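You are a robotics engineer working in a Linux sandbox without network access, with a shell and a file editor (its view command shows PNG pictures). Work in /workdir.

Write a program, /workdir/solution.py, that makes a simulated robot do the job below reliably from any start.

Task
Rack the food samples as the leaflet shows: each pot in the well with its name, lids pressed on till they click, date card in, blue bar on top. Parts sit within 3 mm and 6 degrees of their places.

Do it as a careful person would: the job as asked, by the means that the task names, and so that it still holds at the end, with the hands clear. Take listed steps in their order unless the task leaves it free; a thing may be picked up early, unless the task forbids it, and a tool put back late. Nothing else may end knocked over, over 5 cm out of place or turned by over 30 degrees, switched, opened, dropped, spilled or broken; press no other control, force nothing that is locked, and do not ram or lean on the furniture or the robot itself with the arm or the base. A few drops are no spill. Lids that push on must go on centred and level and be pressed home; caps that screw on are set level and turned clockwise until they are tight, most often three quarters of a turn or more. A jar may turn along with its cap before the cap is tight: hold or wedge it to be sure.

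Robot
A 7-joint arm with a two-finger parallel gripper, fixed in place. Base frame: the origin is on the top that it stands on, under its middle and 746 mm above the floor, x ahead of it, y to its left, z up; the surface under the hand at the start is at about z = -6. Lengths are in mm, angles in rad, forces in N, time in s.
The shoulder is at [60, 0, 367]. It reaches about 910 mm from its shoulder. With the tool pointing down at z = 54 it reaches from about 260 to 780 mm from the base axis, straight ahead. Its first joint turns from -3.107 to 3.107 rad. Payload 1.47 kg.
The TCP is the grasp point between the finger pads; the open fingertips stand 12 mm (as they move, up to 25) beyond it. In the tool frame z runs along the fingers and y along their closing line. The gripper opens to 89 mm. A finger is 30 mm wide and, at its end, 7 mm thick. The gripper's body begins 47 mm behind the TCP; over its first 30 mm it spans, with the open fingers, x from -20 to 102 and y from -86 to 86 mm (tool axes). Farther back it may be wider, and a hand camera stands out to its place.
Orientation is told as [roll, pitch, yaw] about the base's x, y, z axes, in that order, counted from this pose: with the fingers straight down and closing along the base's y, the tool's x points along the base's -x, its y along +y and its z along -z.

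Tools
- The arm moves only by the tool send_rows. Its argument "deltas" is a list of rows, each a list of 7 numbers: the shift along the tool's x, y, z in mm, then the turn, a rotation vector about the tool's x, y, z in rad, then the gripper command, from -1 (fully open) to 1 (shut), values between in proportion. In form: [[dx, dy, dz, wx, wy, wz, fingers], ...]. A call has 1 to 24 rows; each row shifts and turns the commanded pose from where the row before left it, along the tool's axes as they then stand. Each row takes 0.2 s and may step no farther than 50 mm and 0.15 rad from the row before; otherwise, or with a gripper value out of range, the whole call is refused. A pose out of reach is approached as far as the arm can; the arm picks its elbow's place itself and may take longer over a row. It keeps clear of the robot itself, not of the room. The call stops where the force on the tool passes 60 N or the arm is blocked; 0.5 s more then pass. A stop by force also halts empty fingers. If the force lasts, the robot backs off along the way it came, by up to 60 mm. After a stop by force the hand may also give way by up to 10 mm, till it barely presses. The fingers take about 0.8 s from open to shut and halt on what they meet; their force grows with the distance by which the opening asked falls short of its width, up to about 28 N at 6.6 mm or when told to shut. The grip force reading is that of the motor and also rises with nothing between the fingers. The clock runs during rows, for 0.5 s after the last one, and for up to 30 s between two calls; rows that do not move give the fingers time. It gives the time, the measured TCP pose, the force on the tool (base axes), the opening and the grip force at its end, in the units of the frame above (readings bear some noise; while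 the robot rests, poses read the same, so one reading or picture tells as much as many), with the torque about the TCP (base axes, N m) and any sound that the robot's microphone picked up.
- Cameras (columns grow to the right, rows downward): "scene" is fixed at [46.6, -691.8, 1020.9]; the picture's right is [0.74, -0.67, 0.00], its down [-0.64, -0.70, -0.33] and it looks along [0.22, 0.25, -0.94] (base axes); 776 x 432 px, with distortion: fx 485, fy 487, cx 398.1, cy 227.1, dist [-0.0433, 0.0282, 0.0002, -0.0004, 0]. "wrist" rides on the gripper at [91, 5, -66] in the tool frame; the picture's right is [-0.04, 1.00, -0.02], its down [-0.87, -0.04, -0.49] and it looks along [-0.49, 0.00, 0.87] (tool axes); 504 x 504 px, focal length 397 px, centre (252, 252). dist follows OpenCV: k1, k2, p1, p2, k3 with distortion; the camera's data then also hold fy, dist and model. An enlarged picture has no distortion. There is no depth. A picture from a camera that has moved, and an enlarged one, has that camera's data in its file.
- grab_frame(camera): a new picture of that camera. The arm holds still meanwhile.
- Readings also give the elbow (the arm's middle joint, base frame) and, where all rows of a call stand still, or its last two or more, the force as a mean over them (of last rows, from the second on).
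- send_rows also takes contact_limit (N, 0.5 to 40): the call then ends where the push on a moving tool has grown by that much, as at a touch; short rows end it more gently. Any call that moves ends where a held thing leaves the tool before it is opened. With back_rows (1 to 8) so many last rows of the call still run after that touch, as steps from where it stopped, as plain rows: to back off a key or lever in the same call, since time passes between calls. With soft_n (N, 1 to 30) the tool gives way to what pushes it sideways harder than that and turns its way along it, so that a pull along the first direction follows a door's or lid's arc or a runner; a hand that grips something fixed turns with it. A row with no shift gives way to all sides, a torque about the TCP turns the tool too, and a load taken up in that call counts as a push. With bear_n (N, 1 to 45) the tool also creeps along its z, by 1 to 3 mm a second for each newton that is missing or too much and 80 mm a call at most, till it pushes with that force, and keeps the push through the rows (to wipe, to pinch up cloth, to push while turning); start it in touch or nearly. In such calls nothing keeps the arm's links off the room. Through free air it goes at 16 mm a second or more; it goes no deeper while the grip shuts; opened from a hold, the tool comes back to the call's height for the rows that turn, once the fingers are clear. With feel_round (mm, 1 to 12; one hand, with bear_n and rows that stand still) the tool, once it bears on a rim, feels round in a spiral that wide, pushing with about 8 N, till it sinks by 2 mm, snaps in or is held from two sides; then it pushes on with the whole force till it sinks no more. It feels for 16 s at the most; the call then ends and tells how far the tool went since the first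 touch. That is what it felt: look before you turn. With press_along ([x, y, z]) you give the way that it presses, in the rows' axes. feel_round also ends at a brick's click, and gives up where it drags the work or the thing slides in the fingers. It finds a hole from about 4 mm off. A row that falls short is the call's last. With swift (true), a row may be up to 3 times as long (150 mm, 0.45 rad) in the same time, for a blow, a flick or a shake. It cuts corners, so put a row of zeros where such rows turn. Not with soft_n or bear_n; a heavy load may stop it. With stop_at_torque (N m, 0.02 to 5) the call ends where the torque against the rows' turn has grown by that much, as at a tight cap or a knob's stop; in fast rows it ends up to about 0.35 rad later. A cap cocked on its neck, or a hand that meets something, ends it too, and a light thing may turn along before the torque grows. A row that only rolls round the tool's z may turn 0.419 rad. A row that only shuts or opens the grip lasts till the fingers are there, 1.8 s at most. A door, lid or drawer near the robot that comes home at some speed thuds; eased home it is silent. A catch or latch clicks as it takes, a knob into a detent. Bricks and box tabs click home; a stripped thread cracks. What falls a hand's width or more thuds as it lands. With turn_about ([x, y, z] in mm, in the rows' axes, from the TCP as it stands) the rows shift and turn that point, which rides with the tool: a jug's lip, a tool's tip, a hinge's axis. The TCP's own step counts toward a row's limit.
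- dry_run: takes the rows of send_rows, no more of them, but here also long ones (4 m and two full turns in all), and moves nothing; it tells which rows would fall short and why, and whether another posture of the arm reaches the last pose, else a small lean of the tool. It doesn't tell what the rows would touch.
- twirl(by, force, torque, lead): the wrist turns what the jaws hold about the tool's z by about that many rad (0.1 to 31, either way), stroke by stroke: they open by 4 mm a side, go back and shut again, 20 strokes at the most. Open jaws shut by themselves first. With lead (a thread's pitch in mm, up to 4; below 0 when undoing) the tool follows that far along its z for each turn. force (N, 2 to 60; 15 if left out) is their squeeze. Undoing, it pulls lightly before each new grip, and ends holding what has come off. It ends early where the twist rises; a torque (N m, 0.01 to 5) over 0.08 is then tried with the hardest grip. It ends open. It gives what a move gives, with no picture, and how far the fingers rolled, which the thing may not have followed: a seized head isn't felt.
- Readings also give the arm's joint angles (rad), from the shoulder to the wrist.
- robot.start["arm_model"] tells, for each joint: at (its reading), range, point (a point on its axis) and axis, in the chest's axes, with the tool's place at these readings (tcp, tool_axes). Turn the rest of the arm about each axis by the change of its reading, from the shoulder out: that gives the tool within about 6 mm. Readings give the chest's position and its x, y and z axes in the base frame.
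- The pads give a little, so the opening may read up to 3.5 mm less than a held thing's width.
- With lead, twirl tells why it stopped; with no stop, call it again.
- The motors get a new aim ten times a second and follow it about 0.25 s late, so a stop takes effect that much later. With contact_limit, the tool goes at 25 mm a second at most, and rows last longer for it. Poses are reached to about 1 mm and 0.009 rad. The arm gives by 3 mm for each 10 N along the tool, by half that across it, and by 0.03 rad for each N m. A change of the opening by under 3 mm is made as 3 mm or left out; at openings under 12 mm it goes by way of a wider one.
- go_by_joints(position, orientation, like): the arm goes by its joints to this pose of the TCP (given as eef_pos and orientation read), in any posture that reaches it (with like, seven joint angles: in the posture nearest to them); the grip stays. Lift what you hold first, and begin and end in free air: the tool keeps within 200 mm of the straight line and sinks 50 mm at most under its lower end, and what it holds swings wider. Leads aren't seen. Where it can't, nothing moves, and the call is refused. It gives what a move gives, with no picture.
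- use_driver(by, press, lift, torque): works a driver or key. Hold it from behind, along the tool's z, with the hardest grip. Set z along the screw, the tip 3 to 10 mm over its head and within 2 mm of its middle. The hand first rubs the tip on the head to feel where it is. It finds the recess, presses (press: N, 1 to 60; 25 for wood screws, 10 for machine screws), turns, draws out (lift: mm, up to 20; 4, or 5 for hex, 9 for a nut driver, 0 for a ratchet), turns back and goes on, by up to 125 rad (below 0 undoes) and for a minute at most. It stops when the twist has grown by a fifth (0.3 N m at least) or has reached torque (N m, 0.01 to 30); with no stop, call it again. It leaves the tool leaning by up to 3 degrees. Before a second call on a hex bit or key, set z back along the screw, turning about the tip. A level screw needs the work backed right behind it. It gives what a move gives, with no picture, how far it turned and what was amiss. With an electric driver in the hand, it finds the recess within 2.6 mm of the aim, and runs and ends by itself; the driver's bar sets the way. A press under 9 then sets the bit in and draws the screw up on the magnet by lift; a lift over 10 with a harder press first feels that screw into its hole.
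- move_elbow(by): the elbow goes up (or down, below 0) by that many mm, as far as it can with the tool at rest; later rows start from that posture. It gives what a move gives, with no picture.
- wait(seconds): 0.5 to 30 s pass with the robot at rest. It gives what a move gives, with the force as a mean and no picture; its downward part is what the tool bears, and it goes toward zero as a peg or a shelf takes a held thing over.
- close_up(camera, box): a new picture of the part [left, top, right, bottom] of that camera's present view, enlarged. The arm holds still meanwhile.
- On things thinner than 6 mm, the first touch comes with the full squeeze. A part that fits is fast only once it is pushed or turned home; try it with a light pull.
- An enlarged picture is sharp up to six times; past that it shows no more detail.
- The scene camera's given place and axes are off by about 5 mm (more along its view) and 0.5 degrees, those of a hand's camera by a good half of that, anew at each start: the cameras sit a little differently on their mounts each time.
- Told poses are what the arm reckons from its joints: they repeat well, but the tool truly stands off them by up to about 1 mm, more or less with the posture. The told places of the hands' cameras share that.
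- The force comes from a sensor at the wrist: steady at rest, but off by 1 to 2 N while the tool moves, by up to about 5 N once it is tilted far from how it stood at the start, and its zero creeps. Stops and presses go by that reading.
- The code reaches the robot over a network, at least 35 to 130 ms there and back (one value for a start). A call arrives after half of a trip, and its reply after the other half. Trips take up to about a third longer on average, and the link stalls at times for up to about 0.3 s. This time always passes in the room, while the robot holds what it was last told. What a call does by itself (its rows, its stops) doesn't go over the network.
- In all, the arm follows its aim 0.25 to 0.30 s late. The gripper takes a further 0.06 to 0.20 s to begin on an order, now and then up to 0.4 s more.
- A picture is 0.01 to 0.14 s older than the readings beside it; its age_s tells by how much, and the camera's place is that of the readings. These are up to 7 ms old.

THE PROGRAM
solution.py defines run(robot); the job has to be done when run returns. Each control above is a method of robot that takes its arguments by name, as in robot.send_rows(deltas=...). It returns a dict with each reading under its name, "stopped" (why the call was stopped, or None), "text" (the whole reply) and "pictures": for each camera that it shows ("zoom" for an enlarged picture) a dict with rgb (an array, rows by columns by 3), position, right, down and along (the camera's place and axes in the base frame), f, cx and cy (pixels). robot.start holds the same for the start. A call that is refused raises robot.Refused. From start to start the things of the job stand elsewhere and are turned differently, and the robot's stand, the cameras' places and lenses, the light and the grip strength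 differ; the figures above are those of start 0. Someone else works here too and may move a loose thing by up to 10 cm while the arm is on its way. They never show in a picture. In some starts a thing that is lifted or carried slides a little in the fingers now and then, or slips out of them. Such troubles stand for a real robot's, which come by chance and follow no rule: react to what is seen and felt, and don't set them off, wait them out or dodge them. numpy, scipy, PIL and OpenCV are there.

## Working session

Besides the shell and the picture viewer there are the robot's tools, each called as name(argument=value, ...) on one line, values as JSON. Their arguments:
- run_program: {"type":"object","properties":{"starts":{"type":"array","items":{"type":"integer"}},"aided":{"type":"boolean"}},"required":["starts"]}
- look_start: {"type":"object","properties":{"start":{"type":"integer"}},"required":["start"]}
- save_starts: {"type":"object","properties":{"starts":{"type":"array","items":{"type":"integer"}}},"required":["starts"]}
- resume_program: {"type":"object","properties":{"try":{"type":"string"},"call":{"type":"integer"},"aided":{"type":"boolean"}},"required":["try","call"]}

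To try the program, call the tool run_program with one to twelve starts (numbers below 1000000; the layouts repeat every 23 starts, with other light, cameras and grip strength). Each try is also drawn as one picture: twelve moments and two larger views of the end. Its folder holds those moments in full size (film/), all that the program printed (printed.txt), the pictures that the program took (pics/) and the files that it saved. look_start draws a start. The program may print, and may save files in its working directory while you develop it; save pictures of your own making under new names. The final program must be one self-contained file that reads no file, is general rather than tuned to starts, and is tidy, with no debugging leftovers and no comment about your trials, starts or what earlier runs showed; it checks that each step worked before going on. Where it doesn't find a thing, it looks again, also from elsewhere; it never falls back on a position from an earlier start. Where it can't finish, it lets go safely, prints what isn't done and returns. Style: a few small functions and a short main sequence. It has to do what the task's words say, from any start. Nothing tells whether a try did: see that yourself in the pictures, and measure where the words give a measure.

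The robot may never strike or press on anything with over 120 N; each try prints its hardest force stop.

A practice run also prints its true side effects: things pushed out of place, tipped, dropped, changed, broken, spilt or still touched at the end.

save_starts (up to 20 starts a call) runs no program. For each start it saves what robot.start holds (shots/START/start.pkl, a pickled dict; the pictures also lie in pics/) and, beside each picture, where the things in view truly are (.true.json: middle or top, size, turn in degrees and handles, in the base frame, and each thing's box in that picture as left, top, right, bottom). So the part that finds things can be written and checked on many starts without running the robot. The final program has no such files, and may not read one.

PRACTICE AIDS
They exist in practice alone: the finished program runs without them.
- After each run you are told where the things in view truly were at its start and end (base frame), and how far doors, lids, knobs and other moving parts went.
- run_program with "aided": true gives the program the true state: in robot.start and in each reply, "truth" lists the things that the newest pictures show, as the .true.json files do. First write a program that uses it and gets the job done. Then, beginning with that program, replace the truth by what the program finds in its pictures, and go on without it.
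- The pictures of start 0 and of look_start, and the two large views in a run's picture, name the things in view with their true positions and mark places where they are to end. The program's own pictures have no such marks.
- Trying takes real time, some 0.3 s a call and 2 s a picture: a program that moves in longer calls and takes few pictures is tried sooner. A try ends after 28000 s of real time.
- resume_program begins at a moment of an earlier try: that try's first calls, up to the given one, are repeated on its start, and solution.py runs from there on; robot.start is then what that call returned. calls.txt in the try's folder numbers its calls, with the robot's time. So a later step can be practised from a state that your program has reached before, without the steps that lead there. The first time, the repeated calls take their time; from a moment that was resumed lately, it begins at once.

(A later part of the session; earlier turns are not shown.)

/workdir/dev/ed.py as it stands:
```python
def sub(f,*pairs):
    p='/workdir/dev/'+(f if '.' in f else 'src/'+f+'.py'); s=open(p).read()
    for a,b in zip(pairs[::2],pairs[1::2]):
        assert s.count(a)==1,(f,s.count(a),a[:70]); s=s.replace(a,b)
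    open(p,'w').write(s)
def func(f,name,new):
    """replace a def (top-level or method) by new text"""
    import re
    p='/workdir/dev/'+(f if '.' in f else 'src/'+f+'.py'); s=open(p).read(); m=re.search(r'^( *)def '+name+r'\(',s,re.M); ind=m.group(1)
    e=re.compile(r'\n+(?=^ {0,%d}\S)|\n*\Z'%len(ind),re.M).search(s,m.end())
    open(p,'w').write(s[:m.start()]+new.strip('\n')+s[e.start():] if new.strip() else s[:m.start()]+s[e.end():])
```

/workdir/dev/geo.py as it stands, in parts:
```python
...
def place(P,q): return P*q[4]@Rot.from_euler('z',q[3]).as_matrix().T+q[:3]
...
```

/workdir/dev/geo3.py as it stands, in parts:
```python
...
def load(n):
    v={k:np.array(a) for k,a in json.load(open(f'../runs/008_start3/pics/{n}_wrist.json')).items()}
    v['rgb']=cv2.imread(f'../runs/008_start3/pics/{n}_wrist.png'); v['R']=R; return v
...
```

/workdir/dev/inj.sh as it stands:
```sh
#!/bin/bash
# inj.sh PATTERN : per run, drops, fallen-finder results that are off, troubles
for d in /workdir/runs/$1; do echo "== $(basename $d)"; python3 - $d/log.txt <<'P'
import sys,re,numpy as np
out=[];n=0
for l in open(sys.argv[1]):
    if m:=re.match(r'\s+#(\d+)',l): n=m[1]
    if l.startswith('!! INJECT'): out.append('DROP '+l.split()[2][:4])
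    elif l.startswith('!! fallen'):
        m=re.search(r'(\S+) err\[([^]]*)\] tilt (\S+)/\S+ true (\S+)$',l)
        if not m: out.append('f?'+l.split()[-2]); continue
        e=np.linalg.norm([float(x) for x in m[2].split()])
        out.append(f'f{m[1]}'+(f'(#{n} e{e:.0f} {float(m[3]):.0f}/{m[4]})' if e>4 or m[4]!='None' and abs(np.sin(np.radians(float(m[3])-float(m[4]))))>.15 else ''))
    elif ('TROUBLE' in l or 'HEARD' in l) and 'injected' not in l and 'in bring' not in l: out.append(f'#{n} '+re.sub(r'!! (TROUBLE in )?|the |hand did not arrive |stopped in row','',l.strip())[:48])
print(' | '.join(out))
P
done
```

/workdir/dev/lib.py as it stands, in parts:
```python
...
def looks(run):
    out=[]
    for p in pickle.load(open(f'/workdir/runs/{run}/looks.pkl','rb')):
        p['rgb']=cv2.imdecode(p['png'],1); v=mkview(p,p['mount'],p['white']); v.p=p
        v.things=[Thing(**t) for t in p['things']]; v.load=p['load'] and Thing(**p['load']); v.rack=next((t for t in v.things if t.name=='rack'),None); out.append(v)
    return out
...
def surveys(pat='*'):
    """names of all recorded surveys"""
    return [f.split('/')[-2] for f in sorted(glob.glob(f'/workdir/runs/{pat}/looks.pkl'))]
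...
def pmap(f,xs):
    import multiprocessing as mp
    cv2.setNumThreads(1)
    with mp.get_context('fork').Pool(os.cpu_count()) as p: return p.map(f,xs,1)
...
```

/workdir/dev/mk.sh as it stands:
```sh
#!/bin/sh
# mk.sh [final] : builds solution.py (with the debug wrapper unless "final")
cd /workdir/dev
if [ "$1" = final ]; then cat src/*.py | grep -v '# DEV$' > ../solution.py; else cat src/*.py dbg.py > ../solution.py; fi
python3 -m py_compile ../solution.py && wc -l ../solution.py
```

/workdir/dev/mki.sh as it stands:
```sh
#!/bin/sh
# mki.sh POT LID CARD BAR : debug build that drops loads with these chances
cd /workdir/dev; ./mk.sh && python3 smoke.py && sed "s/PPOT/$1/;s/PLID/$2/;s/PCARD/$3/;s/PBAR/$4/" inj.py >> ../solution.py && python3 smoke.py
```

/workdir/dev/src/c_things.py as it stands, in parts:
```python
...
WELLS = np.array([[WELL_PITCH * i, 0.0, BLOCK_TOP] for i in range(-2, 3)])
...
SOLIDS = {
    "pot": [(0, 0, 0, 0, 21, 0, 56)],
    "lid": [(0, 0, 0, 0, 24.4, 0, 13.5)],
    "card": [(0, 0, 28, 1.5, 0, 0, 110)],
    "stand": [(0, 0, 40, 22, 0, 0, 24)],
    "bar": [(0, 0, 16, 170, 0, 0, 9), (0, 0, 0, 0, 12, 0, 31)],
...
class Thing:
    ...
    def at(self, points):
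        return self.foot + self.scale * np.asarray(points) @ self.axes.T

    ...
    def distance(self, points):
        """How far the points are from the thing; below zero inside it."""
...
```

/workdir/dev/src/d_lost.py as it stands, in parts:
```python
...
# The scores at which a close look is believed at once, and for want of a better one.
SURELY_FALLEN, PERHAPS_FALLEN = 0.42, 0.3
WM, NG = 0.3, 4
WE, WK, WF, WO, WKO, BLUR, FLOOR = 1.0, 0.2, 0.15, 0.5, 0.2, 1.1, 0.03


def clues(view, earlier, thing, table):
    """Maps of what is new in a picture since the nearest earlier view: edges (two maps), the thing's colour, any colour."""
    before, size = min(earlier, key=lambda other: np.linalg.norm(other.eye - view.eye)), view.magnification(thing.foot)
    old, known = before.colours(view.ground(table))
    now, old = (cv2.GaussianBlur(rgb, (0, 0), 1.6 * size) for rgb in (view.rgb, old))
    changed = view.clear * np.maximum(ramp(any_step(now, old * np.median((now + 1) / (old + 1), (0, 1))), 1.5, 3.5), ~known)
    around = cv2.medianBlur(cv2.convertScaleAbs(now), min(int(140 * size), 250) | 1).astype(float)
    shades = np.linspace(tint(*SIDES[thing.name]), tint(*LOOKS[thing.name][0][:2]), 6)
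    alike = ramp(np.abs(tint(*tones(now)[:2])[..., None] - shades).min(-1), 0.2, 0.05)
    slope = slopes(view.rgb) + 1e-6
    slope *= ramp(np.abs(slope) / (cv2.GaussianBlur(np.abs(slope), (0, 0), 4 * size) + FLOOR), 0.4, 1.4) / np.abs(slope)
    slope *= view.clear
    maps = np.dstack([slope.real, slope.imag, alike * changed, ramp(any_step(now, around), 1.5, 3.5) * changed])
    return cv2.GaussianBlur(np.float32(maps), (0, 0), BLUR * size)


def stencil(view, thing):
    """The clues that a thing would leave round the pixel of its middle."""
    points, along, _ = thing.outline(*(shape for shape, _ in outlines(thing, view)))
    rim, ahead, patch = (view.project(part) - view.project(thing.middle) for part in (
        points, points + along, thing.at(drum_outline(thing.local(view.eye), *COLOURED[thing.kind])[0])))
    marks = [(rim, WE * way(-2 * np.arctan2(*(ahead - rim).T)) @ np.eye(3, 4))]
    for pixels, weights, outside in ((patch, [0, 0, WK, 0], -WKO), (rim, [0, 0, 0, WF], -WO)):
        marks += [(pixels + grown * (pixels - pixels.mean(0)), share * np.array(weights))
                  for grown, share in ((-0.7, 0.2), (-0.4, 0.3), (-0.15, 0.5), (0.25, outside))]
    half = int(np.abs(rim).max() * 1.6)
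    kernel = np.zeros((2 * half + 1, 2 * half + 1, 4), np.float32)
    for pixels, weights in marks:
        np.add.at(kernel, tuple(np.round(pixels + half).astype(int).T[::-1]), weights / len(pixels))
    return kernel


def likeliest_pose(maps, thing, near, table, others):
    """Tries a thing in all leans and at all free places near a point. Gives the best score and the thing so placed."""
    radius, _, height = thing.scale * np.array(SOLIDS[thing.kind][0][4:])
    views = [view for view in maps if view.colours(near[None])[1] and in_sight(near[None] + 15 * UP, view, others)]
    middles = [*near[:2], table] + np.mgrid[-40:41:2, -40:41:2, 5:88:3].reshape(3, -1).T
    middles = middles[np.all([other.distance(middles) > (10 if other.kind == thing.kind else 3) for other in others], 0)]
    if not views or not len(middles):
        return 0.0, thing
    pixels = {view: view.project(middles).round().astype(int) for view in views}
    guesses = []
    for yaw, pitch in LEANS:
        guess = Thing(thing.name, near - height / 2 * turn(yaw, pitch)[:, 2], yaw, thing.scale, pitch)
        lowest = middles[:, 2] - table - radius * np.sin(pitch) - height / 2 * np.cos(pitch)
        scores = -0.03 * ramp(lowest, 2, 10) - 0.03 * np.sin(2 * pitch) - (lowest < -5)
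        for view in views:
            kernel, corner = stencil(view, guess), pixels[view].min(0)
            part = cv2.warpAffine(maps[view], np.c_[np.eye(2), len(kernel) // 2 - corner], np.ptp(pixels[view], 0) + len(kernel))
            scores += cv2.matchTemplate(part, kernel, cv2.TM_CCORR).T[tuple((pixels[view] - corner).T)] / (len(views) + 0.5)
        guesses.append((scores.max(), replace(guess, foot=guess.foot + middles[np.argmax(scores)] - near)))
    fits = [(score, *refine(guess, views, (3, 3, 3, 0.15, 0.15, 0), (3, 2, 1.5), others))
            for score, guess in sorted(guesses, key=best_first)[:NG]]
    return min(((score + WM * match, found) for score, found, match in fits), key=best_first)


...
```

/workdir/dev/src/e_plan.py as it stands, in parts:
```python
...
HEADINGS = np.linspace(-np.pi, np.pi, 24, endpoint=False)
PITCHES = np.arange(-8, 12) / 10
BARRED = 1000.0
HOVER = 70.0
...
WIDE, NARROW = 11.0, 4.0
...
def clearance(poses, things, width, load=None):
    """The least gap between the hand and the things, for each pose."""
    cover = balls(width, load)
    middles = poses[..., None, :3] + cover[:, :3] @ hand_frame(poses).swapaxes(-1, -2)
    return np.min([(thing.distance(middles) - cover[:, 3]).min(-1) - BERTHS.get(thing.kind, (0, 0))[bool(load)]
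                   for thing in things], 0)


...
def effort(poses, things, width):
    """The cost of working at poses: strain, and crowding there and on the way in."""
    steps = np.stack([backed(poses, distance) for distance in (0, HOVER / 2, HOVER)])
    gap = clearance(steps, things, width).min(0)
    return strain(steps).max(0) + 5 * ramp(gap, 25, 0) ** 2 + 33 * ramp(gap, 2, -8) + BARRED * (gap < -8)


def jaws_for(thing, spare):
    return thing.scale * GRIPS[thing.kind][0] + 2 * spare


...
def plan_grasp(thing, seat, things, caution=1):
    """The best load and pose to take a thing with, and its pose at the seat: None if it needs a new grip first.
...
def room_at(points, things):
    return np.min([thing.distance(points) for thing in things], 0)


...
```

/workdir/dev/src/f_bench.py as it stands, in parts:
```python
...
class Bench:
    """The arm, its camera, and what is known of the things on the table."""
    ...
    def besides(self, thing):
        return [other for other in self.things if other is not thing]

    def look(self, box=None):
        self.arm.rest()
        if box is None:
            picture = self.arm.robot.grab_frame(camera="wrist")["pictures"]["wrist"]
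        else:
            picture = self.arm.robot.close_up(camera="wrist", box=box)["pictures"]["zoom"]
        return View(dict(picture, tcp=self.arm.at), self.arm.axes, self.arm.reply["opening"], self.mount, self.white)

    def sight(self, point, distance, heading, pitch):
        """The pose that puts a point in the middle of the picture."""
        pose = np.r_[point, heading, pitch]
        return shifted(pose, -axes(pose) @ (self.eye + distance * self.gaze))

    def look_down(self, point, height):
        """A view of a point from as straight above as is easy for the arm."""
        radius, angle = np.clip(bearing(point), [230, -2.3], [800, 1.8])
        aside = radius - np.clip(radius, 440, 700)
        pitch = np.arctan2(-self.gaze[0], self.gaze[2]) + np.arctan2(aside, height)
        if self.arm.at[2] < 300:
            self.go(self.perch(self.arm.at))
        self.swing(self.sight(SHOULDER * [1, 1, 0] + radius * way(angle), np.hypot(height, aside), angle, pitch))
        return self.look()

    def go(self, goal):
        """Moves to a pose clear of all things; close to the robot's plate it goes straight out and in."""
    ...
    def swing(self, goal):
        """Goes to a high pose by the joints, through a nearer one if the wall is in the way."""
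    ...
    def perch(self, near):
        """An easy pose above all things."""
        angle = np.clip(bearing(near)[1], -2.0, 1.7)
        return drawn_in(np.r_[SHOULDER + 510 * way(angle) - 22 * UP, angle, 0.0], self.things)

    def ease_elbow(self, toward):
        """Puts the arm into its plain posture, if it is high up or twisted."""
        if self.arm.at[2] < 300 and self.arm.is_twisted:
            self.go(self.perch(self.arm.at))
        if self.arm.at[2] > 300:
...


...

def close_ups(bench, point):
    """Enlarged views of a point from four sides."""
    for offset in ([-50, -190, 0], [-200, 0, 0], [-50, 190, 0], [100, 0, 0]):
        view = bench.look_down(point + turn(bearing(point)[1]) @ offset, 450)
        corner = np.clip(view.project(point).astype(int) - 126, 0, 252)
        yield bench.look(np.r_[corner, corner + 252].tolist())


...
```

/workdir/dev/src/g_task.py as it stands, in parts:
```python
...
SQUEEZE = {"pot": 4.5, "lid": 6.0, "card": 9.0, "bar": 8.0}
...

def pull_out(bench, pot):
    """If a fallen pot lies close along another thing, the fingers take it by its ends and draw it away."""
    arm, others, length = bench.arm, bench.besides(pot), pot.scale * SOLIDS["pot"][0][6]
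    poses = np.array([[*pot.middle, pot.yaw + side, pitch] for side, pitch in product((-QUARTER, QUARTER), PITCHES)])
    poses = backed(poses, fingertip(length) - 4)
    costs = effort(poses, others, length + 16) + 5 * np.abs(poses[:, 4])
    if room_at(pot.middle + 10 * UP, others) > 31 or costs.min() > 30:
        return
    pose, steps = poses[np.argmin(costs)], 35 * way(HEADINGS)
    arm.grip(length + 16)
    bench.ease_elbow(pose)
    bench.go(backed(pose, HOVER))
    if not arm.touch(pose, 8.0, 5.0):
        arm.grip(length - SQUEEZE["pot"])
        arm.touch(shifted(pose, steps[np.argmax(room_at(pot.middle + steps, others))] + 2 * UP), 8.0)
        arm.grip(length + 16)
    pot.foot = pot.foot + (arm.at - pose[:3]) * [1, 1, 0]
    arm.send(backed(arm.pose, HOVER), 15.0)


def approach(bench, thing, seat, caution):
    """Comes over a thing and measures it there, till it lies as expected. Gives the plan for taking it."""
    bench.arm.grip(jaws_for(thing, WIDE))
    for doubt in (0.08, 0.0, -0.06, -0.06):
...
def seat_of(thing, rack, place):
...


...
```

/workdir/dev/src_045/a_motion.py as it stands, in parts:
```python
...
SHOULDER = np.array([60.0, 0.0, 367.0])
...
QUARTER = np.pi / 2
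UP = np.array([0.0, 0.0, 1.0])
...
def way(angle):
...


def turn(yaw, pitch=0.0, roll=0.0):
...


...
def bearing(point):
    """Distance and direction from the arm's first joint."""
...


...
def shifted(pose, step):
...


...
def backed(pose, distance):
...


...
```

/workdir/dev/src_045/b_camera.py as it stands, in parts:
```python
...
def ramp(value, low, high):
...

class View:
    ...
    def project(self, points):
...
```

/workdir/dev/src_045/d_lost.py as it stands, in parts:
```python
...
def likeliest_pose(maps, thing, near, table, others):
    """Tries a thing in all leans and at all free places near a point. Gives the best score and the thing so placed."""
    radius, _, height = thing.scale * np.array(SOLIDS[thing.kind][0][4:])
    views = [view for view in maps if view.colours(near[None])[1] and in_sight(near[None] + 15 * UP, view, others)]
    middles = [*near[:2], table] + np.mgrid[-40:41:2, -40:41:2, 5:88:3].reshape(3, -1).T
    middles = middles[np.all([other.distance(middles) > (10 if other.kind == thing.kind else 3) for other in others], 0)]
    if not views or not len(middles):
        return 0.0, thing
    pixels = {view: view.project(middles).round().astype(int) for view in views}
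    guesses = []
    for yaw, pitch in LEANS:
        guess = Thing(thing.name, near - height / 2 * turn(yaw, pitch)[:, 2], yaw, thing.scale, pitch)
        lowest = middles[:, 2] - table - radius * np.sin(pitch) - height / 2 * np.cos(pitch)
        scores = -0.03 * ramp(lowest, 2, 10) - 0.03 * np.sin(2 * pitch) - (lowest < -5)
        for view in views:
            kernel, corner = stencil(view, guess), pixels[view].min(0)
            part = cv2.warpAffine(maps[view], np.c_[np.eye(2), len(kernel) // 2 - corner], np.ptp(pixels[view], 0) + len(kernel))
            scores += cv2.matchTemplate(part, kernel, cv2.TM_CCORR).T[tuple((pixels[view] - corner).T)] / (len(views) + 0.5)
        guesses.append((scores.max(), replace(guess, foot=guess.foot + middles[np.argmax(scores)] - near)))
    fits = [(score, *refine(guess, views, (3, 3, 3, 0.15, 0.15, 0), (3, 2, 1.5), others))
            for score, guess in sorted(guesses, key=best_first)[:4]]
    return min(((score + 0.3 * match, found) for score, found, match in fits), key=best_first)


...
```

```bash
cd /workdir/dev && python3 - <<'E'
from ed import *
sub('d_lost','WM, NG = 0.3, 4\n','','WE, WK, WF, WO, WKO, BLUR, FLOOR = 1.0, 0.2, 0.15, 0.5, 0.2, 1.1, 0.03\n','','[:NG]','[:10]','WM * match','0.3 * match','0.42, 0.3','0.43, 0.3',
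'''    slope *= ramp(np.abs(slope) / (cv2.GaussianBlur(np.abs(slope), (0, 0), 4 * size) + FLOOR), 0.4, 1.4) / np.abs(slope)
    slope *= view.clear
''','''    steep = np.abs(slope)
    slope *= view.clear * ramp(steep / (cv2.GaussianBlur(steep, (0, 0), 4 * size) + 0.03), 0.4, 1.4) / steep
''','BLUR * size','0.8 * size','WE * way','way','[0, 0, WK, 0], -WKO','[0, 0, 0.2, 0], -0.2','[0, 0, 0, WF], -WO','[0, 0, 0, 0.08], -0.5',
'"""Maps of what is new in a picture since the nearest earlier view: edges (two maps), the thing\'s colour, any colour."""','"""Four maps of a picture: two of its edges, and where the thing\'s colour and any colour are new since the earlier views."""')
func('f_bench','look_down','''    def look_down(self, point, height, outward=0.0):
        """A view of a point from as straight above as is easy for the arm, or from that much farther out."""
        radius, angle = np.clip(bearing(point), [230, -2.3], [800, 1.8])
        aside = radius - np.clip(np.clip(radius, 440, 700) + outward, 440, 700)
        pitch = np.arctan2(-self.gaze[0], self.gaze[2]) + np.arctan2(aside, height)
        if self.arm.at[2] < 300:
            self.go(self.perch(self.arm.at))
        self.swing(self.sight(SHOULDER * [1, 1, 0] + radius * way(angle), np.hypot(height, aside), angle, pitch))
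        return self.look()
''')
func('f_bench','close_ups','''def close_ups(bench, point):
    """Enlarged views of a point from four sides."""
    for left, outward in ((-190, 0), (0, -200), (190, 0), (0, 200)):
        view = bench.look_down(point + turn(bearing(point)[1]) @ [-40, left, 0], 450, outward)
        corner = np.clip(view.project(point).astype(int) - 126, 0, 252)
        yield bench.look(np.r_[corner, corner + 252].tolist())
''')
func('g_task','pull_out','''def pull_out(bench, pot):
    """If a lying pot is hard to get at from its sides, the fingers take it by its ends and draw it to a better place."""
    arm, others, length = bench.arm, bench.besides(pot), pot.scale * SOLIDS["pot"][0][6]
    sides, ends = (backed(np.array([[*pot.middle, pot.yaw + twist, pitch] for twist, pitch in product(twists, PITCHES)]), 18)
                   for twists in ((0, np.pi), (-QUARTER, QUARTER)))
    costs = effort(ends, others, length + 16) + 5 * np.abs(ends[:, 4])
    pose, steps = ends[np.argmin(costs)], np.arange(0.0, 100.0, 15.0)[:, None, None] * way(HEADINGS)
    after = effort(shifted(sides[:, None, None], steps), others, jaws_for(pot, WIDE)).min(0)
    room = np.minimum(room_at(pot.middle + steps, others), 40)
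    drawing = np.maximum.accumulate(effort(shifted(pose, steps), others, length + 16) + 5 * np.maximum(room[0] - room, 0))
    totals = after + drawing + np.linalg.norm(steps, axis=-1) / 20
    if totals.min() + 12 > min(after[0, 0], BARRED):
        return
    arm.grip(length + 16)
    bench.ease_elbow(pose)
    bench.go(backed(pose, HOVER))
    if not arm.touch(pose, 8.0, 5.0):
        arm.grip(length - SQUEEZE["pot"])
        arm.touch(shifted(pose, steps.reshape(-1, 3)[np.argmin(totals)] + 2 * UP), 8.0)
        arm.grip(length + 16)
        pot.foot = pot.foot + (arm.at - pose[:3]) * [1, 1, 0]
    arm.send(backed(arm.pose, HOVER), 15.0)
''')
E
cat > t70.py <<'E'
# pull_out decisions on the recorded lying pots
import lib
from lib import *
from t68 import C
class A:
    def __init__(s): s.log=[]
    def grip(s,w): pass
    def touch(s,p,*a): s.log.append(p); s.at=p[:3]; s.pose=p
    def send(s,*a): pass
for run in surveys('04[56]_*')+['042_start182']:
    V=pickle.load(open(f'/workdir/runs/{run}/looks.pkl','rb')); seen=set()
    for p in V:
        if p['tag']!='approach' and '176' not in run: continue
        th=[Thing(**t) for t in p['things']]
        for t in th:
            k=(t.name,*np.round(t.middle/25))
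            if t.kind=='pot' and t.pitch>1.3 and k not in seen:
                seen.add(k); b=Bench.__new__(Bench); b.things=th; b.arm=A(); b.ease_elbow=b.go=lambda *a:0; t0=time.time(); m=t.middle; r=room_at(m,b.besides(t))
                pull_out(b,t)
                if b.arm.log: print(run,t.name,'r%.0f room %.0f'%(bearing(m)[0],r),'pitch',b.arm.log[0][4],'step',(t.middle-m)[:2].round(),'-> r%.0f room %.0f'%(bearing(t.middle)[0],room_at(t.middle,b.besides(t))),'%.1fs'%(time.time()-t0))
E
python3 t70.py
```

```text
046_start176 stew r777 room 53 pitch 0.4 step [-87. -23.] -> r690 room 50 0.9s
046_start176 stew r777 room 53 pitch 0.3 step [-87. -23.] -> r690 room 48 0.9s
```

```bash
cd /workdir/dev && cat > t71.py <<'E'
import lib
from lib import *
class A:
    def __init__(s): s.log=[]
    def grip(s,w): pass
    def touch(s,p,*a): s.log.append(p); s.at=p[:3]; s.pose=p
    def send(s,*a): pass
def one(run):
    rng=np.random.default_rng(int(run[9:])); out=[]
    V=pickle.load(open(f'/workdir/runs/{run}/looks.pkl','rb')); p=next(p for p in V if len(p['things'])>15)
    th=[Thing(**t) for t in p['things']]; rack=th[1]
    for t in [t for t in th if t.kind=='pot']:
        f0=t.foot.copy(); b=Bench.__new__(Bench); b.things=th; b.ease_elbow=b.go=lambda *a:0; O=b.besides(t)
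        # rolls from its place till it meets something
        yaw=rng.uniform(-3.14,3.14); m=f0+21*t.scale*UP; n=rng.integers(5,60)
        for _ in range(n):
            m2=m+3*way(np.array(yaw+QUARTER))
            if room_at(m2+np.array([-22,0,22])[:,None]*way(np.array(yaw)),O).min()<21*t.scale or bearing(m2)[0]>870: break
            m=m2
        t.yaw,t.pitch=yaw,QUARTER; t.foot=m-28*t.scale*way(np.array(yaw)); s=''
        for k in range(3):
            b.arm=A(); r=room_at(t.middle,O); r0=bearing(t.middle)[0]; near=min(O,key=lambda o:o.distance(t.middle)).name; pull_out(b,t)
            if b.arm.log: s+=f' pull(r{r0:.0f} {near}{r:.0f} p{b.arm.log[0][4]} gap{clearance(b.arm.log[0],O,72):.0f})'
            try:
                load,g,on=plan_grasp(t,seat_of(t,rack,WELLS[2]),O,2); e=min(effort(g,O,jaws_for(t,11)),effort(g,O,jaws_for(t,4))+12)
                if e>15: s+=f' hard(e{e:.0f} r{r0:.0f} {near}{r:.0f} gap{clearance(g,O,jaws_for(t,4)):.0f})'
                break
            except Trouble:
                s+=f' NOWAY(r{r0:.0f} {near}{r:.0f})'
                if not b.arm.log: break
        out.append(s); t.foot,t.pitch=f0,0
    return out
R=sum(pmap(one,surveys('03[789]_*')+surveys('04[012]_*')),[]); print(len(R),sum(map(bool,R))); print('\n'.join(s for s in R if s))
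E
python3 t71.py
```

```text
350 73
 pull(r517 leaflet41 p0.8 gap2)
 pull(r607 rack24 p0.0 gap4)
 NOWAY(r870 custard109)
 NOWAY(r844 beetroot147)
 pull(r512 rack31 p0.0 gap16)
 pull(r294 robot89 p-0.1 gap40)
 pull(r271 beetroot29 p-0.2 gap22)
 pull(r445 stew24 p0.0 gap18)
 pull(r445 stew24 p0.0 gap18)
 pull(r814 custard166 p0.7 gap57)
 NOWAY(r783 leaflet28)
 pull(r319 peas25 p0.0 gap12)
 pull(r490 leaflet23 p-0.3 gap24)
 pull(r70 robot22 p-0.8 gap-6)
 pull(r385 rice29 p0.0 gap13)
 pull(r178 robot72 p-0.5 gap34)
 NOWAY(r72 robot25)
 pull(r446 rice46 p0.0 gap25)
 NOWAY(r215 robot50)
 pull(r303 rice34 p0.0 gap6)
 pull(r134 robot54 p-0.8 gap10)
 NOWAY(r869 custard124)
 NOWAY(r867 beetroot154)
 pull(r405 bar25 p0.0 gap15)
 pull(r518 rack34 p0.0 gap14)
 NOWAY(r166 robot40)
 pull(r766 beetroot124 p0.4 gap46)
 NOWAY(r869 custard253)
 pull(r287 rack36 p-0.1 gap16)
 hard(e19 r853 beetroot96 gap2)
 hard(e47 r787 stew38 gap-6)
 pull(r377 leaflet24 p0.3 gap4)
 pull(r120 robot38 p-0.8 gap-3) hard(e26 r120 robot38 gap-2)
 pull(r286 rice28 p-0.1 gap12)
 pull(r281 beetroot23 p-0.1 gap23)
 pull(r369 beetroot23 p0.0 gap16)
 pull(r485 leaflet23 p0.3 gap-5)
 pull(r417 peas29 p0.0 gap12)
 pull(r388 rice30 p0.0 gap24)
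 pull(r370 stew31 p0.0 gap8)
 pull(r317 stew40 p-0.8 gap-2)
 pull(r441 peas21 p0.0 gap23)
 pull(r380 custard34 p0.0 gap20)
 pull(r368 custard29 p0.0 gap7)
 pull(r445 leaflet28 p0.0 gap10)
 NOWAY(r80 robot27)
 pull(r488 rack30 p0.1 gap7)
 pull(r324 rack33 p0.0 gap15)
 pull(r451 beetroot23 p0.0 gap12)
 pull(r327 leaflet21 p0.0 gap20)
 pull(r629 leaflet75 p-0.8 gap4)
 NOWAY(r189 robot55)
 pull(r106 robot30 p-0.8 gap-2)
 pull(r563 leaflet29 p0.4 gap12)
 pull(r356 peas31 p0.0 gap13)
 pull(r366 leaflet27 p0.0 gap7)
 hard(e35 r108 robot52 gap-7)
 NOWAY(r860 peas174)
 NOWAY(r869 beetroot124)
 pull(r351 stew25 p0.0 gap17)
 pull(r281 stew24 p-0.1 gap14)
 pull(r329 bar26 p0.0 gap13)
 pull(r271 bar29 p-0.2 gap9)
 pull(r552 stand23 p-0.1 gap18)
 pull(r142 stew28 p1.1 gap6)
 pull(r203 stew32 p-0.4 gap10)
 pull(r146 robot56 p1.1 gap-7)
 pull(r172 custard51 p-0.8 gap11)
 pull(r429 leaflet28 p0.3 gap8)
 pull(r219 stew33 p-0.4 gap9)
 NOWAY(r165 stew25)
 pull(r159 robot48 p1.1 gap-3)
 pull(r391 custard33 p0.0 gap12)
```

```bash
cd /workdir/dev && ./mki.sh 0.9 0.6 0 0
```

```text
1711 ../solution.py
Stopped: the rice is not in its place. Not done: pots, lids, date card, bar.
smoke done
Stopped: the rice is not in its place. Not done: pots, lids, date card, bar.
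smoke done
```

run_program(starts=[176,186,187,188,189,190,191,192], aided=true)

```text
start 176: the program ran to its end; ended at 1796 s after 1097 calls; force stops 0; side effects: none; picture: runs/047_start176/film.png
truly, at the start (base frame, mm): sample rack middle [516.0, 282.0, 41.0], turned -121.0 degrees; stew sample pot middle [295.0, 287.0, 25.0], turned 45.0 degrees; rice sample pot middle [636.0, 247.0, 25.0], turned -176.0 degrees; peas sample pot middle [314.0, 460.0, 25.0], turned 96.0 degrees; beetroot sample pot middle [807.0, 401.0, 25.0], turned -8.0 degrees; custard sample pot middle [691.0, 503.0, 25.0], turned 134.0 degrees; date card middle [541.0, 64.0, 56.0], turned -103.0 degrees; keeper bar middle [411.0, 291.0, 13.0], turned -119.0 degrees; pot lid middle [320.0, 93.0, 4.0], turned -50.0 degrees; pot lid middle [331.0, -41.0, 4.0], turned 26.0 degrees; pot lid middle [429.0, -102.0, 4.0], turned -49.0 degrees; pot lid middle [184.0, 269.0, 4.0], turned 0.0 degrees; card stand middle [544.0, 63.0, 10.0], turned -103.0 degrees
truly, at the end (base frame, mm): sample rack middle [496.0, 301.0, 41.0], turned -111.0 degrees; custard sample pot middle [458.0, 193.0, 36.0], turned -81.0 degrees; date card middle [540.0, 283.0, 63.0], turned -110.0 degrees; keeper bar middle [498.0, 301.0, 82.0], turned -111.0 degrees; pot lid middle [498.0, 300.0, 60.0], turned 36.0 degrees; pot lid middle [538.0, 406.0, 60.0], turned 24.0 degrees; pot lid middle [458.0, 193.0, 60.0], turned 38.0 degrees; pot lid middle [517.0, 353.0, 60.0], turned 24.0 degrees; pot lid middle [477.0, 246.0, 60.0], turned 104.0 degrees; card stand middle [544.0, 63.0, 10.0], turned -103.0 degrees; leaflet middle [719.0, 59.0, 128.0], turned -120.0 degrees

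start 186: the program ran to its end; ended at 1696 s after 1001 calls; force stops 0; side effects: none; picture: runs/047_start186/film.png
truly, at the start (base frame, mm): sample rack middle [202.0, -401.0, 40.0], turned -92.0 degrees; stew sample pot middle [75.0, -154.0, 23.0], turned -6.0 degrees; rice sample pot middle [345.0, -162.0, 23.0], turned 45.0 degrees; peas sample pot middle [315.0, -300.0, 23.0], turned -69.0 degrees; beetroot sample pot middle [108.0, -248.0, 23.0], turned -74.0 degrees; custard sample pot middle [201.0, -103.0, 23.0], turned -81.0 degrees; date card middle [321.0, -550.0, 55.0], turned -94.0 degrees; keeper bar middle [11.0, -497.0, 10.0], turned -106.0 degrees; pot lid middle [280.0, -643.0, 1.0], turned -123.0 degrees; pot lid middle [147.0, -764.0, 1.0], turned 53.0 degrees; pot lid middle [54.0, -625.0, 1.0], turned 96.0 degrees; pot lid middle [346.0, -720.0, 1.0], turned -61.0 degrees; pot lid middle [343.0, -391.0, 1.0], turned 61.0 degrees
truly, at the end (base frame, mm): sample rack middle [203.0, -401.0, 40.0], turned -92.0 degrees; stew sample pot middle [208.0, -281.0, 34.0], turned -48.0 degrees; rice sample pot middle [206.0, -341.0, 34.0], turned -42.0 degrees; peas sample pot middle [205.0, -400.0, 34.0], turned -47.0 degrees; beetroot sample pot middle [203.0, -460.0, 34.0], turned -7.0 degrees; custard sample pot middle [200.0, -520.0, 34.0], turned -159.0 degrees; date card middle [252.0, -403.0, 62.0], turned -92.0 degrees; keeper bar middle [204.0, -402.0, 82.0], turned -92.0 degrees; pot lid middle [205.0, -400.0, 59.0], turned -125.0 degrees; pot lid middle [203.0, -460.0, 59.0], turned 109.0 degrees; pot lid middle [200.0, -520.0, 59.0], turned 50.0 degrees; pot lid middle [206.0, -341.0, 59.0], turned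 -19.0 degrees; pot lid middle [208.0, -281.0, 59.0], turned 158.0 degrees; card stand middle [319.0, -550.0, 6.0], turned -94.0 degrees; leaflet middle [502.0, -297.0, 131.0], turned -97.0 degrees

start 187: the program ran to its end; ended at 5093 s after 3081 calls; force stops 0; side effects: none; picture: runs/047_start187/film.png
truly, at the start (base frame, mm): sample rack middle [456.0, -108.0, 39.0], turned -46.0 degrees; stew sample pot middle [447.0, 88.0, 22.0], turned -95.0 degrees; rice sample pot middle [260.0, 178.0, 22.0], turned 22.0 degrees; peas sample pot middle [223.0, -158.0, 22.0], turned 110.0 degrees; beetroot sample pot middle [329.0, 150.0, 22.0], turned 142.0 degrees; custard sample pot middle [236.0, -22.0, 22.0], turned -62.0 degrees; date card middle [621.0, -94.0, 53.0], turned -40.0 degrees; keeper bar middle [396.0, -187.0, 9.0], turned -45.0 degrees; pot lid middle [311.0, -211.0, 0.0], turned 97.0 degrees; pot lid middle [341.0, -335.0, 0.0], turned 78.0 degrees; pot lid middle [515.0, -366.0, 0.0], turned -150.0 degrees; pot lid middle [681.0, -372.0, 0.0], turned 87.0 degrees; pot lid middle [604.0, -424.0, 0.0], turned -155.0 degrees; leaflet middle [647.0, 106.0, 129.0], turned -46.0 degrees; card stand middle [623.0, -92.0, 5.0], turned -40.0 degrees
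truly, at the end (base frame, mm): sample rack middle [456.0, -108.0, 39.0], turned -47.0 degrees; stew sample pot middle [376.0, -20.0, 33.0], turned -155.0 degrees; rice sample pot middle [417.0, -64.0, 33.0], turned 142.0 degrees; peas sample pot middle [458.0, -107.0, 33.0], turned 44.0 degrees; beetroot sample pot middle [499.0, -150.0, 33.0], turned 88.0 degrees; custard sample pot middle [122.0, -59.0, 14.0], turned -180.0 degrees; date card middle [621.0, -94.0, 53.0], turned -40.0 degrees; keeper bar middle [396.0, -187.0, 9.0], turned -45.0 degrees; pot lid middle [311.0, -211.0, 0.0], turned 97.0 degrees; pot lid middle [341.0, -335.0, 0.0], turned 78.0 degrees; pot lid middle [515.0, -366.0, 0.0], turned -150.0 degrees; pot lid middle [681.0, -372.0, 0.0], turned 87.0 degrees; pot lid middle [604.0, -424.0, 0.0], turned -155.0 degrees
Stopped: the custard is not in its place. Not done: pots, lids, date card, bar.

start 188: the program ran to its end; ended at 1450 s after 920 calls; force stops 0; side effects: none; picture: runs/047_start188/film.png
truly, at the start (base frame, mm): sample rack middle [327.0, -359.0, 43.0], turned -87.0 degrees; stew sample pot middle [229.0, -58.0, 27.0], turned -132.0 degrees; rice sample pot middle [150.0, -342.0, 27.0], turned -62.0 degrees; peas sample pot middle [401.0, -66.0, 27.0], turned 85.0 degrees; beetroot sample pot middle [475.0, -236.0, 27.0], turned 18.0 degrees; custard sample pot middle [532.0, -45.0, 27.0], turned 148.0 degrees; date card middle [470.0, -372.0, 58.0], turned -81.0 degrees; keeper bar middle [90.0, -404.0, 14.0], turned -93.0 degrees; pot lid middle [452.0, -505.0, 6.0], turned 72.0 degrees; pot lid middle [390.0, -692.0, 6.0], turned -29.0 degrees; pot lid middle [216.0, -705.0,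 6.0], turned 169.0 degrees; pot lid middle [207.0, -631.0, 6.0], turned -100.0 degrees; pot lid middle [432.0, -572.0, 6.0], turned -106.0 degrees; card stand middle [473.0, -372.0, 11.0], turned -81.0 degrees; leaflet middle [621.0, -324.0, 131.0], turned -90.0 degrees
truly, at the end (base frame, mm): sample rack middle [327.0, -359.0, 43.0], turned -87.0 degrees; custard sample pot middle [335.0, -473.0, 38.0], turned 107.0 degrees; date card middle [372.0, -356.0, 65.0], turned -87.0 degrees; keeper bar middle [329.0, -359.0, 84.0], turned -87.0 degrees; pot lid middle [327.0, -302.0, 62.0], turned 114.0 degrees; pot lid middle [329.0, -358.0, 62.0], turned -76.0 degrees; pot lid middle [332.0, -417.0, 62.0], turned 157.0 degrees; pot lid middle [323.0, -244.0, 62.0], turned -138.0 degrees; pot lid middle [335.0, -473.0, 62.0], turned -133.0 degrees; card stand middle [475.0, -372.0, 11.0], turned -81.0 degrees; leaflet middle [621.0, -324.0, 131.0], turned -90.0 degrees

start 189: the program ran to its end; ended at 1826 s after 1121 calls; force stops 0; side effects: none; picture: runs/047_start189/film.png
truly, at the start (base frame, mm): sample rack middle [401.0, 309.0, 45.0], turned 0.0 degrees; stew sample pot middle [76.0, 441.0, 28.0], turned 107.0 degrees; rice sample pot middle [262.0, 126.0, 28.0], turned -66.0 degrees; peas sample pot middle [7.0, 400.0, 28.0], turned -22.0 degrees; beetroot sample pot middle [156.0, 400.0, 28.0], turned 92.0 degrees; custard sample pot middle [68.0, 256.0, 28.0], turned -39.0 degrees; date card middle [467.0, 441.0, 61.0], turned 4.0 degrees; keeper bar middle [419.0, 207.0, 14.0], turned 2.0 degrees; pot lid middle [656.0, 277.0, 5.0], turned 21.0 degrees; pot lid middle [793.0, 384.0, 5.0], turned 36.0 degrees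; pot lid middle [660.0, 412.0, 5.0], turned -68.0 degrees; pot lid middle [395.0, 58.0, 5.0], turned -109.0 degrees; pot lid middle [673.0, 71.0, 5.0], turned -150.0 degrees
truly, at the end (base frame, mm): sample rack middle [401.0, 309.0, 45.0], turned 0.0 degrees; stew sample pot middle [277.0, 311.0, 40.0], turned 44.0 degrees; rice sample pot middle [337.0, 311.0, 40.0], turned -99.0 degrees; peas sample pot middle [400.0, 311.0, 40.0], turned 165.0 degrees; beetroot sample pot middle [463.0, 311.0, 40.0], turned -70.0 degrees; custard sample pot middle [525.0, 311.0, 40.0], turned 90.0 degrees; date card middle [400.0, 360.0, 69.0], turned 1.0 degrees; keeper bar middle [401.0, 311.0, 90.0], turned 0.0 degrees; pot lid middle [525.0, 311.0, 65.0], turned -80.0 degrees; pot lid middle [337.0, 311.0, 65.0], turned -5.0 degrees; pot lid middle [463.0, 311.0, 65.0], turned 43.0 degrees; pot lid middle [277.0, 311.0, 65.0], turned -89.0 degrees; pot lid middle [400.0, 311.0, 65.0], turned -150.0 degrees; card stand middle [467.0, 442.0, 10.0], turned 5.0 degrees; leaflet middle [332.0, 612.0, 141.0], turned 4.0 degrees

start 190: the program ran to its end; ended at 1911 s after 1056 calls; force stops 0; side effects: none; picture: runs/047_start190/film.png
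truly, at the start (base frame, mm): sample rack middle [237.0, -252.0, 44.0], turned -96.0 degrees; stew sample pot middle [426.0, -89.0, 28.0], turned 170.0 degrees; rice sample pot middle [478.0, -8.0, 28.0], turned 13.0 degrees; peas sample pot middle [424.0, 86.0, 28.0], turned -63.0 degrees; beetroot sample pot middle [179.0, 42.0, 28.0], turned -109.0 degrees; custard sample pot middle [291.0, 267.0, 28.0], turned -128.0 degrees; date card middle [346.0, -331.0, 59.0], turned -84.0 degrees; keeper bar middle [131.0, -202.0, 15.0], turned -104.0 degrees; pot lid middle [81.0, -449.0, 6.0], turned -81.0 degrees; pot lid middle [151.0, -478.0, 6.0], turned 0.0 degrees; pot lid middle [-10.0, -569.0, 6.0], turned -121.0 degrees; pot lid middle [51.0, -266.0, 6.0], turned 68.0 degrees; pot lid middle [340.0, -465.0, 6.0], turned 144.0 degrees; card stand middle [343.0, -332.0, 12.0], turned -84.0 degrees; leaflet middle [544.0, -320.0, 134.0], turned -105.0 degrees
truly, at the end (base frame, mm): sample rack middle [238.0, -252.0, 44.0], turned -96.0 degrees; stew sample pot middle [254.0, -135.0, 39.0], turned 59.0 degrees; rice sample pot middle [246.0, -194.0, 39.0], turned 91.0 degrees; peas sample pot middle [239.0, -251.0, 39.0], turned 147.0 degrees; beetroot sample pot middle [232.0, -310.0, 39.0], turned 163.0 degrees; custard sample pot middle [225.0, -368.0, 39.0], turned 83.0 degrees; date card middle [350.0, -383.0, 21.0], turned -61.0 degrees; keeper bar middle [130.0, -201.0, 15.0], turned -104.0 degrees; pot lid middle [239.0, -251.0, 63.0], turned -88.0 degrees; pot lid middle [254.0, -135.0, 63.0], turned -36.0 degrees; pot lid middle [246.0, -194.0, 63.0], turned -127.0 degrees; pot lid middle [225.0, -368.0, 63.0], turned 82.0 degrees; pot lid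 middle [232.0, -310.0, 63.0], turned 107.0 degrees
Stopped: the card was not found. Not done: date card, bar.

start 191: the program ran to its end; ended at 1858 s after 1141 calls; force stops 0; side effects: none; picture: runs/047_start191/film.png
truly, at the start (base frame, mm): sample rack middle [419.0, 34.0, 39.0], turned -33.0 degrees; stew sample pot middle [519.0, 120.0, 24.0], turned -141.0 degrees; rice sample pot middle [298.0, -169.0, 24.0], turned 15.0 degrees; peas sample pot middle [254.0, 366.0, 24.0], turned 156.0 degrees; beetroot sample pot middle [394.0, 310.0, 24.0], turned 80.0 degrees; custard sample pot middle [442.0, 198.0, 24.0], turned -75.0 degrees; date card middle [637.0, -42.0, 53.0], turned -39.0 degrees; keeper bar middle [364.0, -66.0, 13.0], turned -39.0 degrees; pot lid middle [542.0, -207.0, 4.0], turned -55.0 degrees; pot lid middle [413.0, -226.0, 4.0], turned 55.0 degrees; pot lid middle [500.0, -275.0, 4.0], turned 60.0 degrees; pot lid middle [651.0, -127.0, 4.0], turned -98.0 degrees; pot lid middle [629.0, -258.0, 4.0], turned -101.0 degrees; leaflet middle [704.0, 190.0, 121.0], turned -38.0 degrees
truly, at the end (base frame, mm): sample rack middle [419.0, 34.0, 39.0], turned -33.0 degrees; rice sample pot middle [376.0, 66.0, 34.0], turned 48.0 degrees; peas sample pot middle [421.0, 35.0, 34.0], turned 151.0 degrees; beetroot sample pot middle [465.0, 6.0, 34.0], turned 116.0 degrees; custard sample pot middle [509.0, -23.0, 34.0], turned 158.0 degrees; date card middle [443.0, 71.0, 59.0], turned -33.0 degrees; keeper bar middle [420.0, 35.0, 77.0], turned -33.0 degrees; pot lid middle [421.0, 35.0, 56.0], turned -58.0 degrees; pot lid middle [465.0, 6.0, 56.0], turned 52.0 degrees; pot lid middle [376.0, 66.0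, 56.0], turned 15.0 degrees; pot lid middle [331.0, 94.0, 56.0], turned -56.0 degrees; pot lid middle [509.0, -23.0, 56.0], turned -20.0 degrees; card stand middle [638.0, -40.0, 9.0], turned -39.0 degrees; leaflet middle [704.0, 190.0, 121.0], turned -38.0 degrees

start 192: the program ran to its end; ended at 2438 s after 1407 calls; force stops 0; side effects: none; picture: runs/047_start192/film.png
truly, at the start (base frame, mm): sample rack middle [212.0, -384.0, 41.0], turned -92.0 degrees; stew sample pot middle [316.0, -280.0, 25.0], turned -164.0 degrees; rice sample pot middle [349.0, -50.0, 25.0], turned -113.0 degrees; peas sample pot middle [245.0, -121.0, 25.0], turned -75.0 degrees; beetroot sample pot middle [16.0, -421.0, 25.0], turned -119.0 degrees; custard sample pot middle [232.0, -61.0, 25.0], turned 145.0 degrees; date card middle [393.0, -532.0, 55.0], turned -63.0 degrees; keeper bar middle [107.0, -392.0, 14.0], turned -87.0 degrees; pot lid middle [102.0, -612.0, 5.0], turned -141.0 degrees; pot lid middle [175.0, -708.0, 5.0], turned -41.0 degrees; pot lid middle [37.0, -539.0, 5.0], turned 47.0 degrees; pot lid middle [241.0, -726.0, 5.0], turned -167.0 degrees; pot lid middle [353.0, -672.0, 5.0], turned 23.0 degrees; leaflet middle [514.0, -275.0, 125.0], turned -81.0 degrees
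truly, at the end (base frame, mm): sample rack middle [212.0, -384.0, 41.0], turned -92.0 degrees; stew sample pot middle [218.0, -274.0, 36.0], turned 127.0 degrees; rice sample pot middle [216.0, -329.0, 36.0], turned -46.0 degrees; peas sample pot middle [213.0, -383.0, 36.0], turned 12.0 degrees; beetroot sample pot middle [212.0, -438.0, 36.0], turned -128.0 degrees; custard sample pot middle [210.0, -493.0, 36.0], turned -7.0 degrees; date card middle [257.0, -386.0, 62.0], turned -92.0 degrees; keeper bar middle [214.0, -384.0, 80.0], turned -92.0 degrees; pot lid middle [216.0, -329.0, 59.0], turned 142.0 degrees; pot lid middle [218.0, -274.0, 59.0], turned -97.0 degrees; pot lid middle [210.0, -493.0, 59.0], turned -77.0 degrees; pot lid middle [212.0, -438.0, 59.0], turned 176.0 degrees; pot lid middle [213.0, -383.0, 59.0], turned 19.0 degrees; leaflet middle [514.0, -275.0, 125.0], turned -81.0 degrees; card stand middle [390.0, -533.0, 10.0], turned -63.0 degrees
```

```bash
cd /workdir/dev; ./inj.sh '047_*' | cut -c1-900; grep -n -E 'moved (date|card)' ../runs/047_start190/log.txt | head -5; grep -n -E 'moved sample rack' ../runs/047_start176/log.txt | head -4
```

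```text
== 047_start176
DROP stew | f0.58 | DROP rice | f0.68 | #238 line_up rack is not where it was | #238 insert rack is not where it was | DROP peas | f0.49(#334 e1 43/52) | f0.49 | DROP beet | f0.54 | #528 line_up rack is not where it was | #528 insert rack is not where it was | DROP cust | f0.65 | DROP lid | f0.72 | DROP lid | f0.88 | DROP lid | f0.83 | DROP lid
== 047_start186
DROP stew | f0.62 | DROP rice | f0.68 | DROP peas | f0.49 | f0.48 | DROP beet | f0.52 | DROP cust | f0.73 | DROP lid | f0.94 | DROP lid | f0.97 | DROP lid | f0.89
== 047_start187
DROP stew | f0.69 | DROP rice | f0.67 | DROP peas | f0.59 | DROP beet | f0.52(#402 e6 92/89) | #427 approach beetroot could not be measured | f0.52 | #498 take beetroot is not between fingers | f0.44(#546 e14 1/180) | f0.46(#594 e14 2/180) | #630 insert beetroot did not go in | DROP cust | f0.35(#723 e247 14/88) | f0.24(#743 e397 90/88) | f0.25(#763 e399 85/88) | f0.32(#801 e567 97/88) | f0.37(#822 e248 14/88) | f0.42(#842 e299 32/88) | #844 plan_grasp no way to take custard | #844 approach no way to take custard | f0.33(#891 e247 13/88) | f0.21(#911 e394 94/88) | f0.27(#931 e399 94/88) | f0.32(#969 e247 13/88) | f0.46(#989 e294 60/88) | f0.36(#1037 e246 15/88) | f0.26(#1057 e399 89/88) | f0.26(#1077 e398 91/88) | f0.36(#1115 e247 13/88) | f0.43(#1135 e297 60/88) | #1135 plan_grasp no way to take custard | #1135 approach no way to take custard | f0.37(#1183 e247 14/88) | f0.21(#1203 e397
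== 047_start188
DROP stew | f0.7 | DROP rice | f0.9 | DROP peas | f0.68 | DROP beet | f0.64 | DROP cust | f0.86 | DROP lid | f1.0 | DROP lid | f0.96
== 047_start189
DROP stew | f0.54 | DROP rice | f0.68 | DROP peas | f0.48 | DROP beet | f0.43 | DROP cust | #447 HEARD thud | f0.6 | #520 set_down ( 20: held thing left tool; commanded p | f0.72 | DROP lid | f0.82 | DROP lid | f1.01 | DROP lid | #858 HEARD thud | f0.97 | DROP lid | #952 HEARD thud | f0.98
== 047_start190
DROP rice | f0.42 | f0.38(#144 e15 92/48) | f0.37 | f0.44 | DROP peas | f0.64 | DROP beet | f0.63 | DROP cust | f0.76 | DROP lid | f0.68 | DROP lid | f?0.71 | #837 take lid is not between fingers | f0.84 | #1005 search card was not found | #1005 approach card was not found | #1051 search card was not found
== 047_start191
DROP stew | f0.56 | DROP rice | f0.67(#210 e1 91/100) | DROP peas | f0.61 | DROP beet | f0.65 | DROP cust | f0.6 | f0.8 | #625 take ( 5: held thing left tool; commanded pose i | f0.82 | DROP lid | f0.85(#779 e1 -2/9) | DROP lid | f1.01 | DROP lid | f0.96 | #1055 insert ( 8: held thing left tool; commanded pose | #1077 insert ( 8: held thing left tool; commanded pose
== 047_start192
DROP stew | f0.5 | DROP rice | f0.63 | DROP peas | f0.56 | DROP beet | f0.55 | #431 take beetroot is not between fingers | f0.57 | DROP cust | f0.58 | DROP lid | f0.83 | DROP lid | f0.81 | DROP lid | f0.78(#894 e1 24/0) | DROP lid | f0.8 | DROP lid | f0.65(#1102 e3 28/165) | #1112 take lid is not between fingers | f0.66(#1160 e2 2/167) | f0.54(#1208 e10 -2/0) | f0.69(#1255 e2 14/167)
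2177:      moved date card [346.0, -331.0, 59.0] [350.0, -383.0, 21.0] tilt 108
2178:      moved card stand [343.0, -332.0, 12.0] [379.0, -362.0, 12.0] tilt 0
793:      moved sample rack [516.0, 282.0, 41.0] [507.0, 290.0, 41.0] tilt 0
1435:      moved sample rack [508.0, 290.0, 41.0] [496.0, 300.0, 41.0] tilt 0
```

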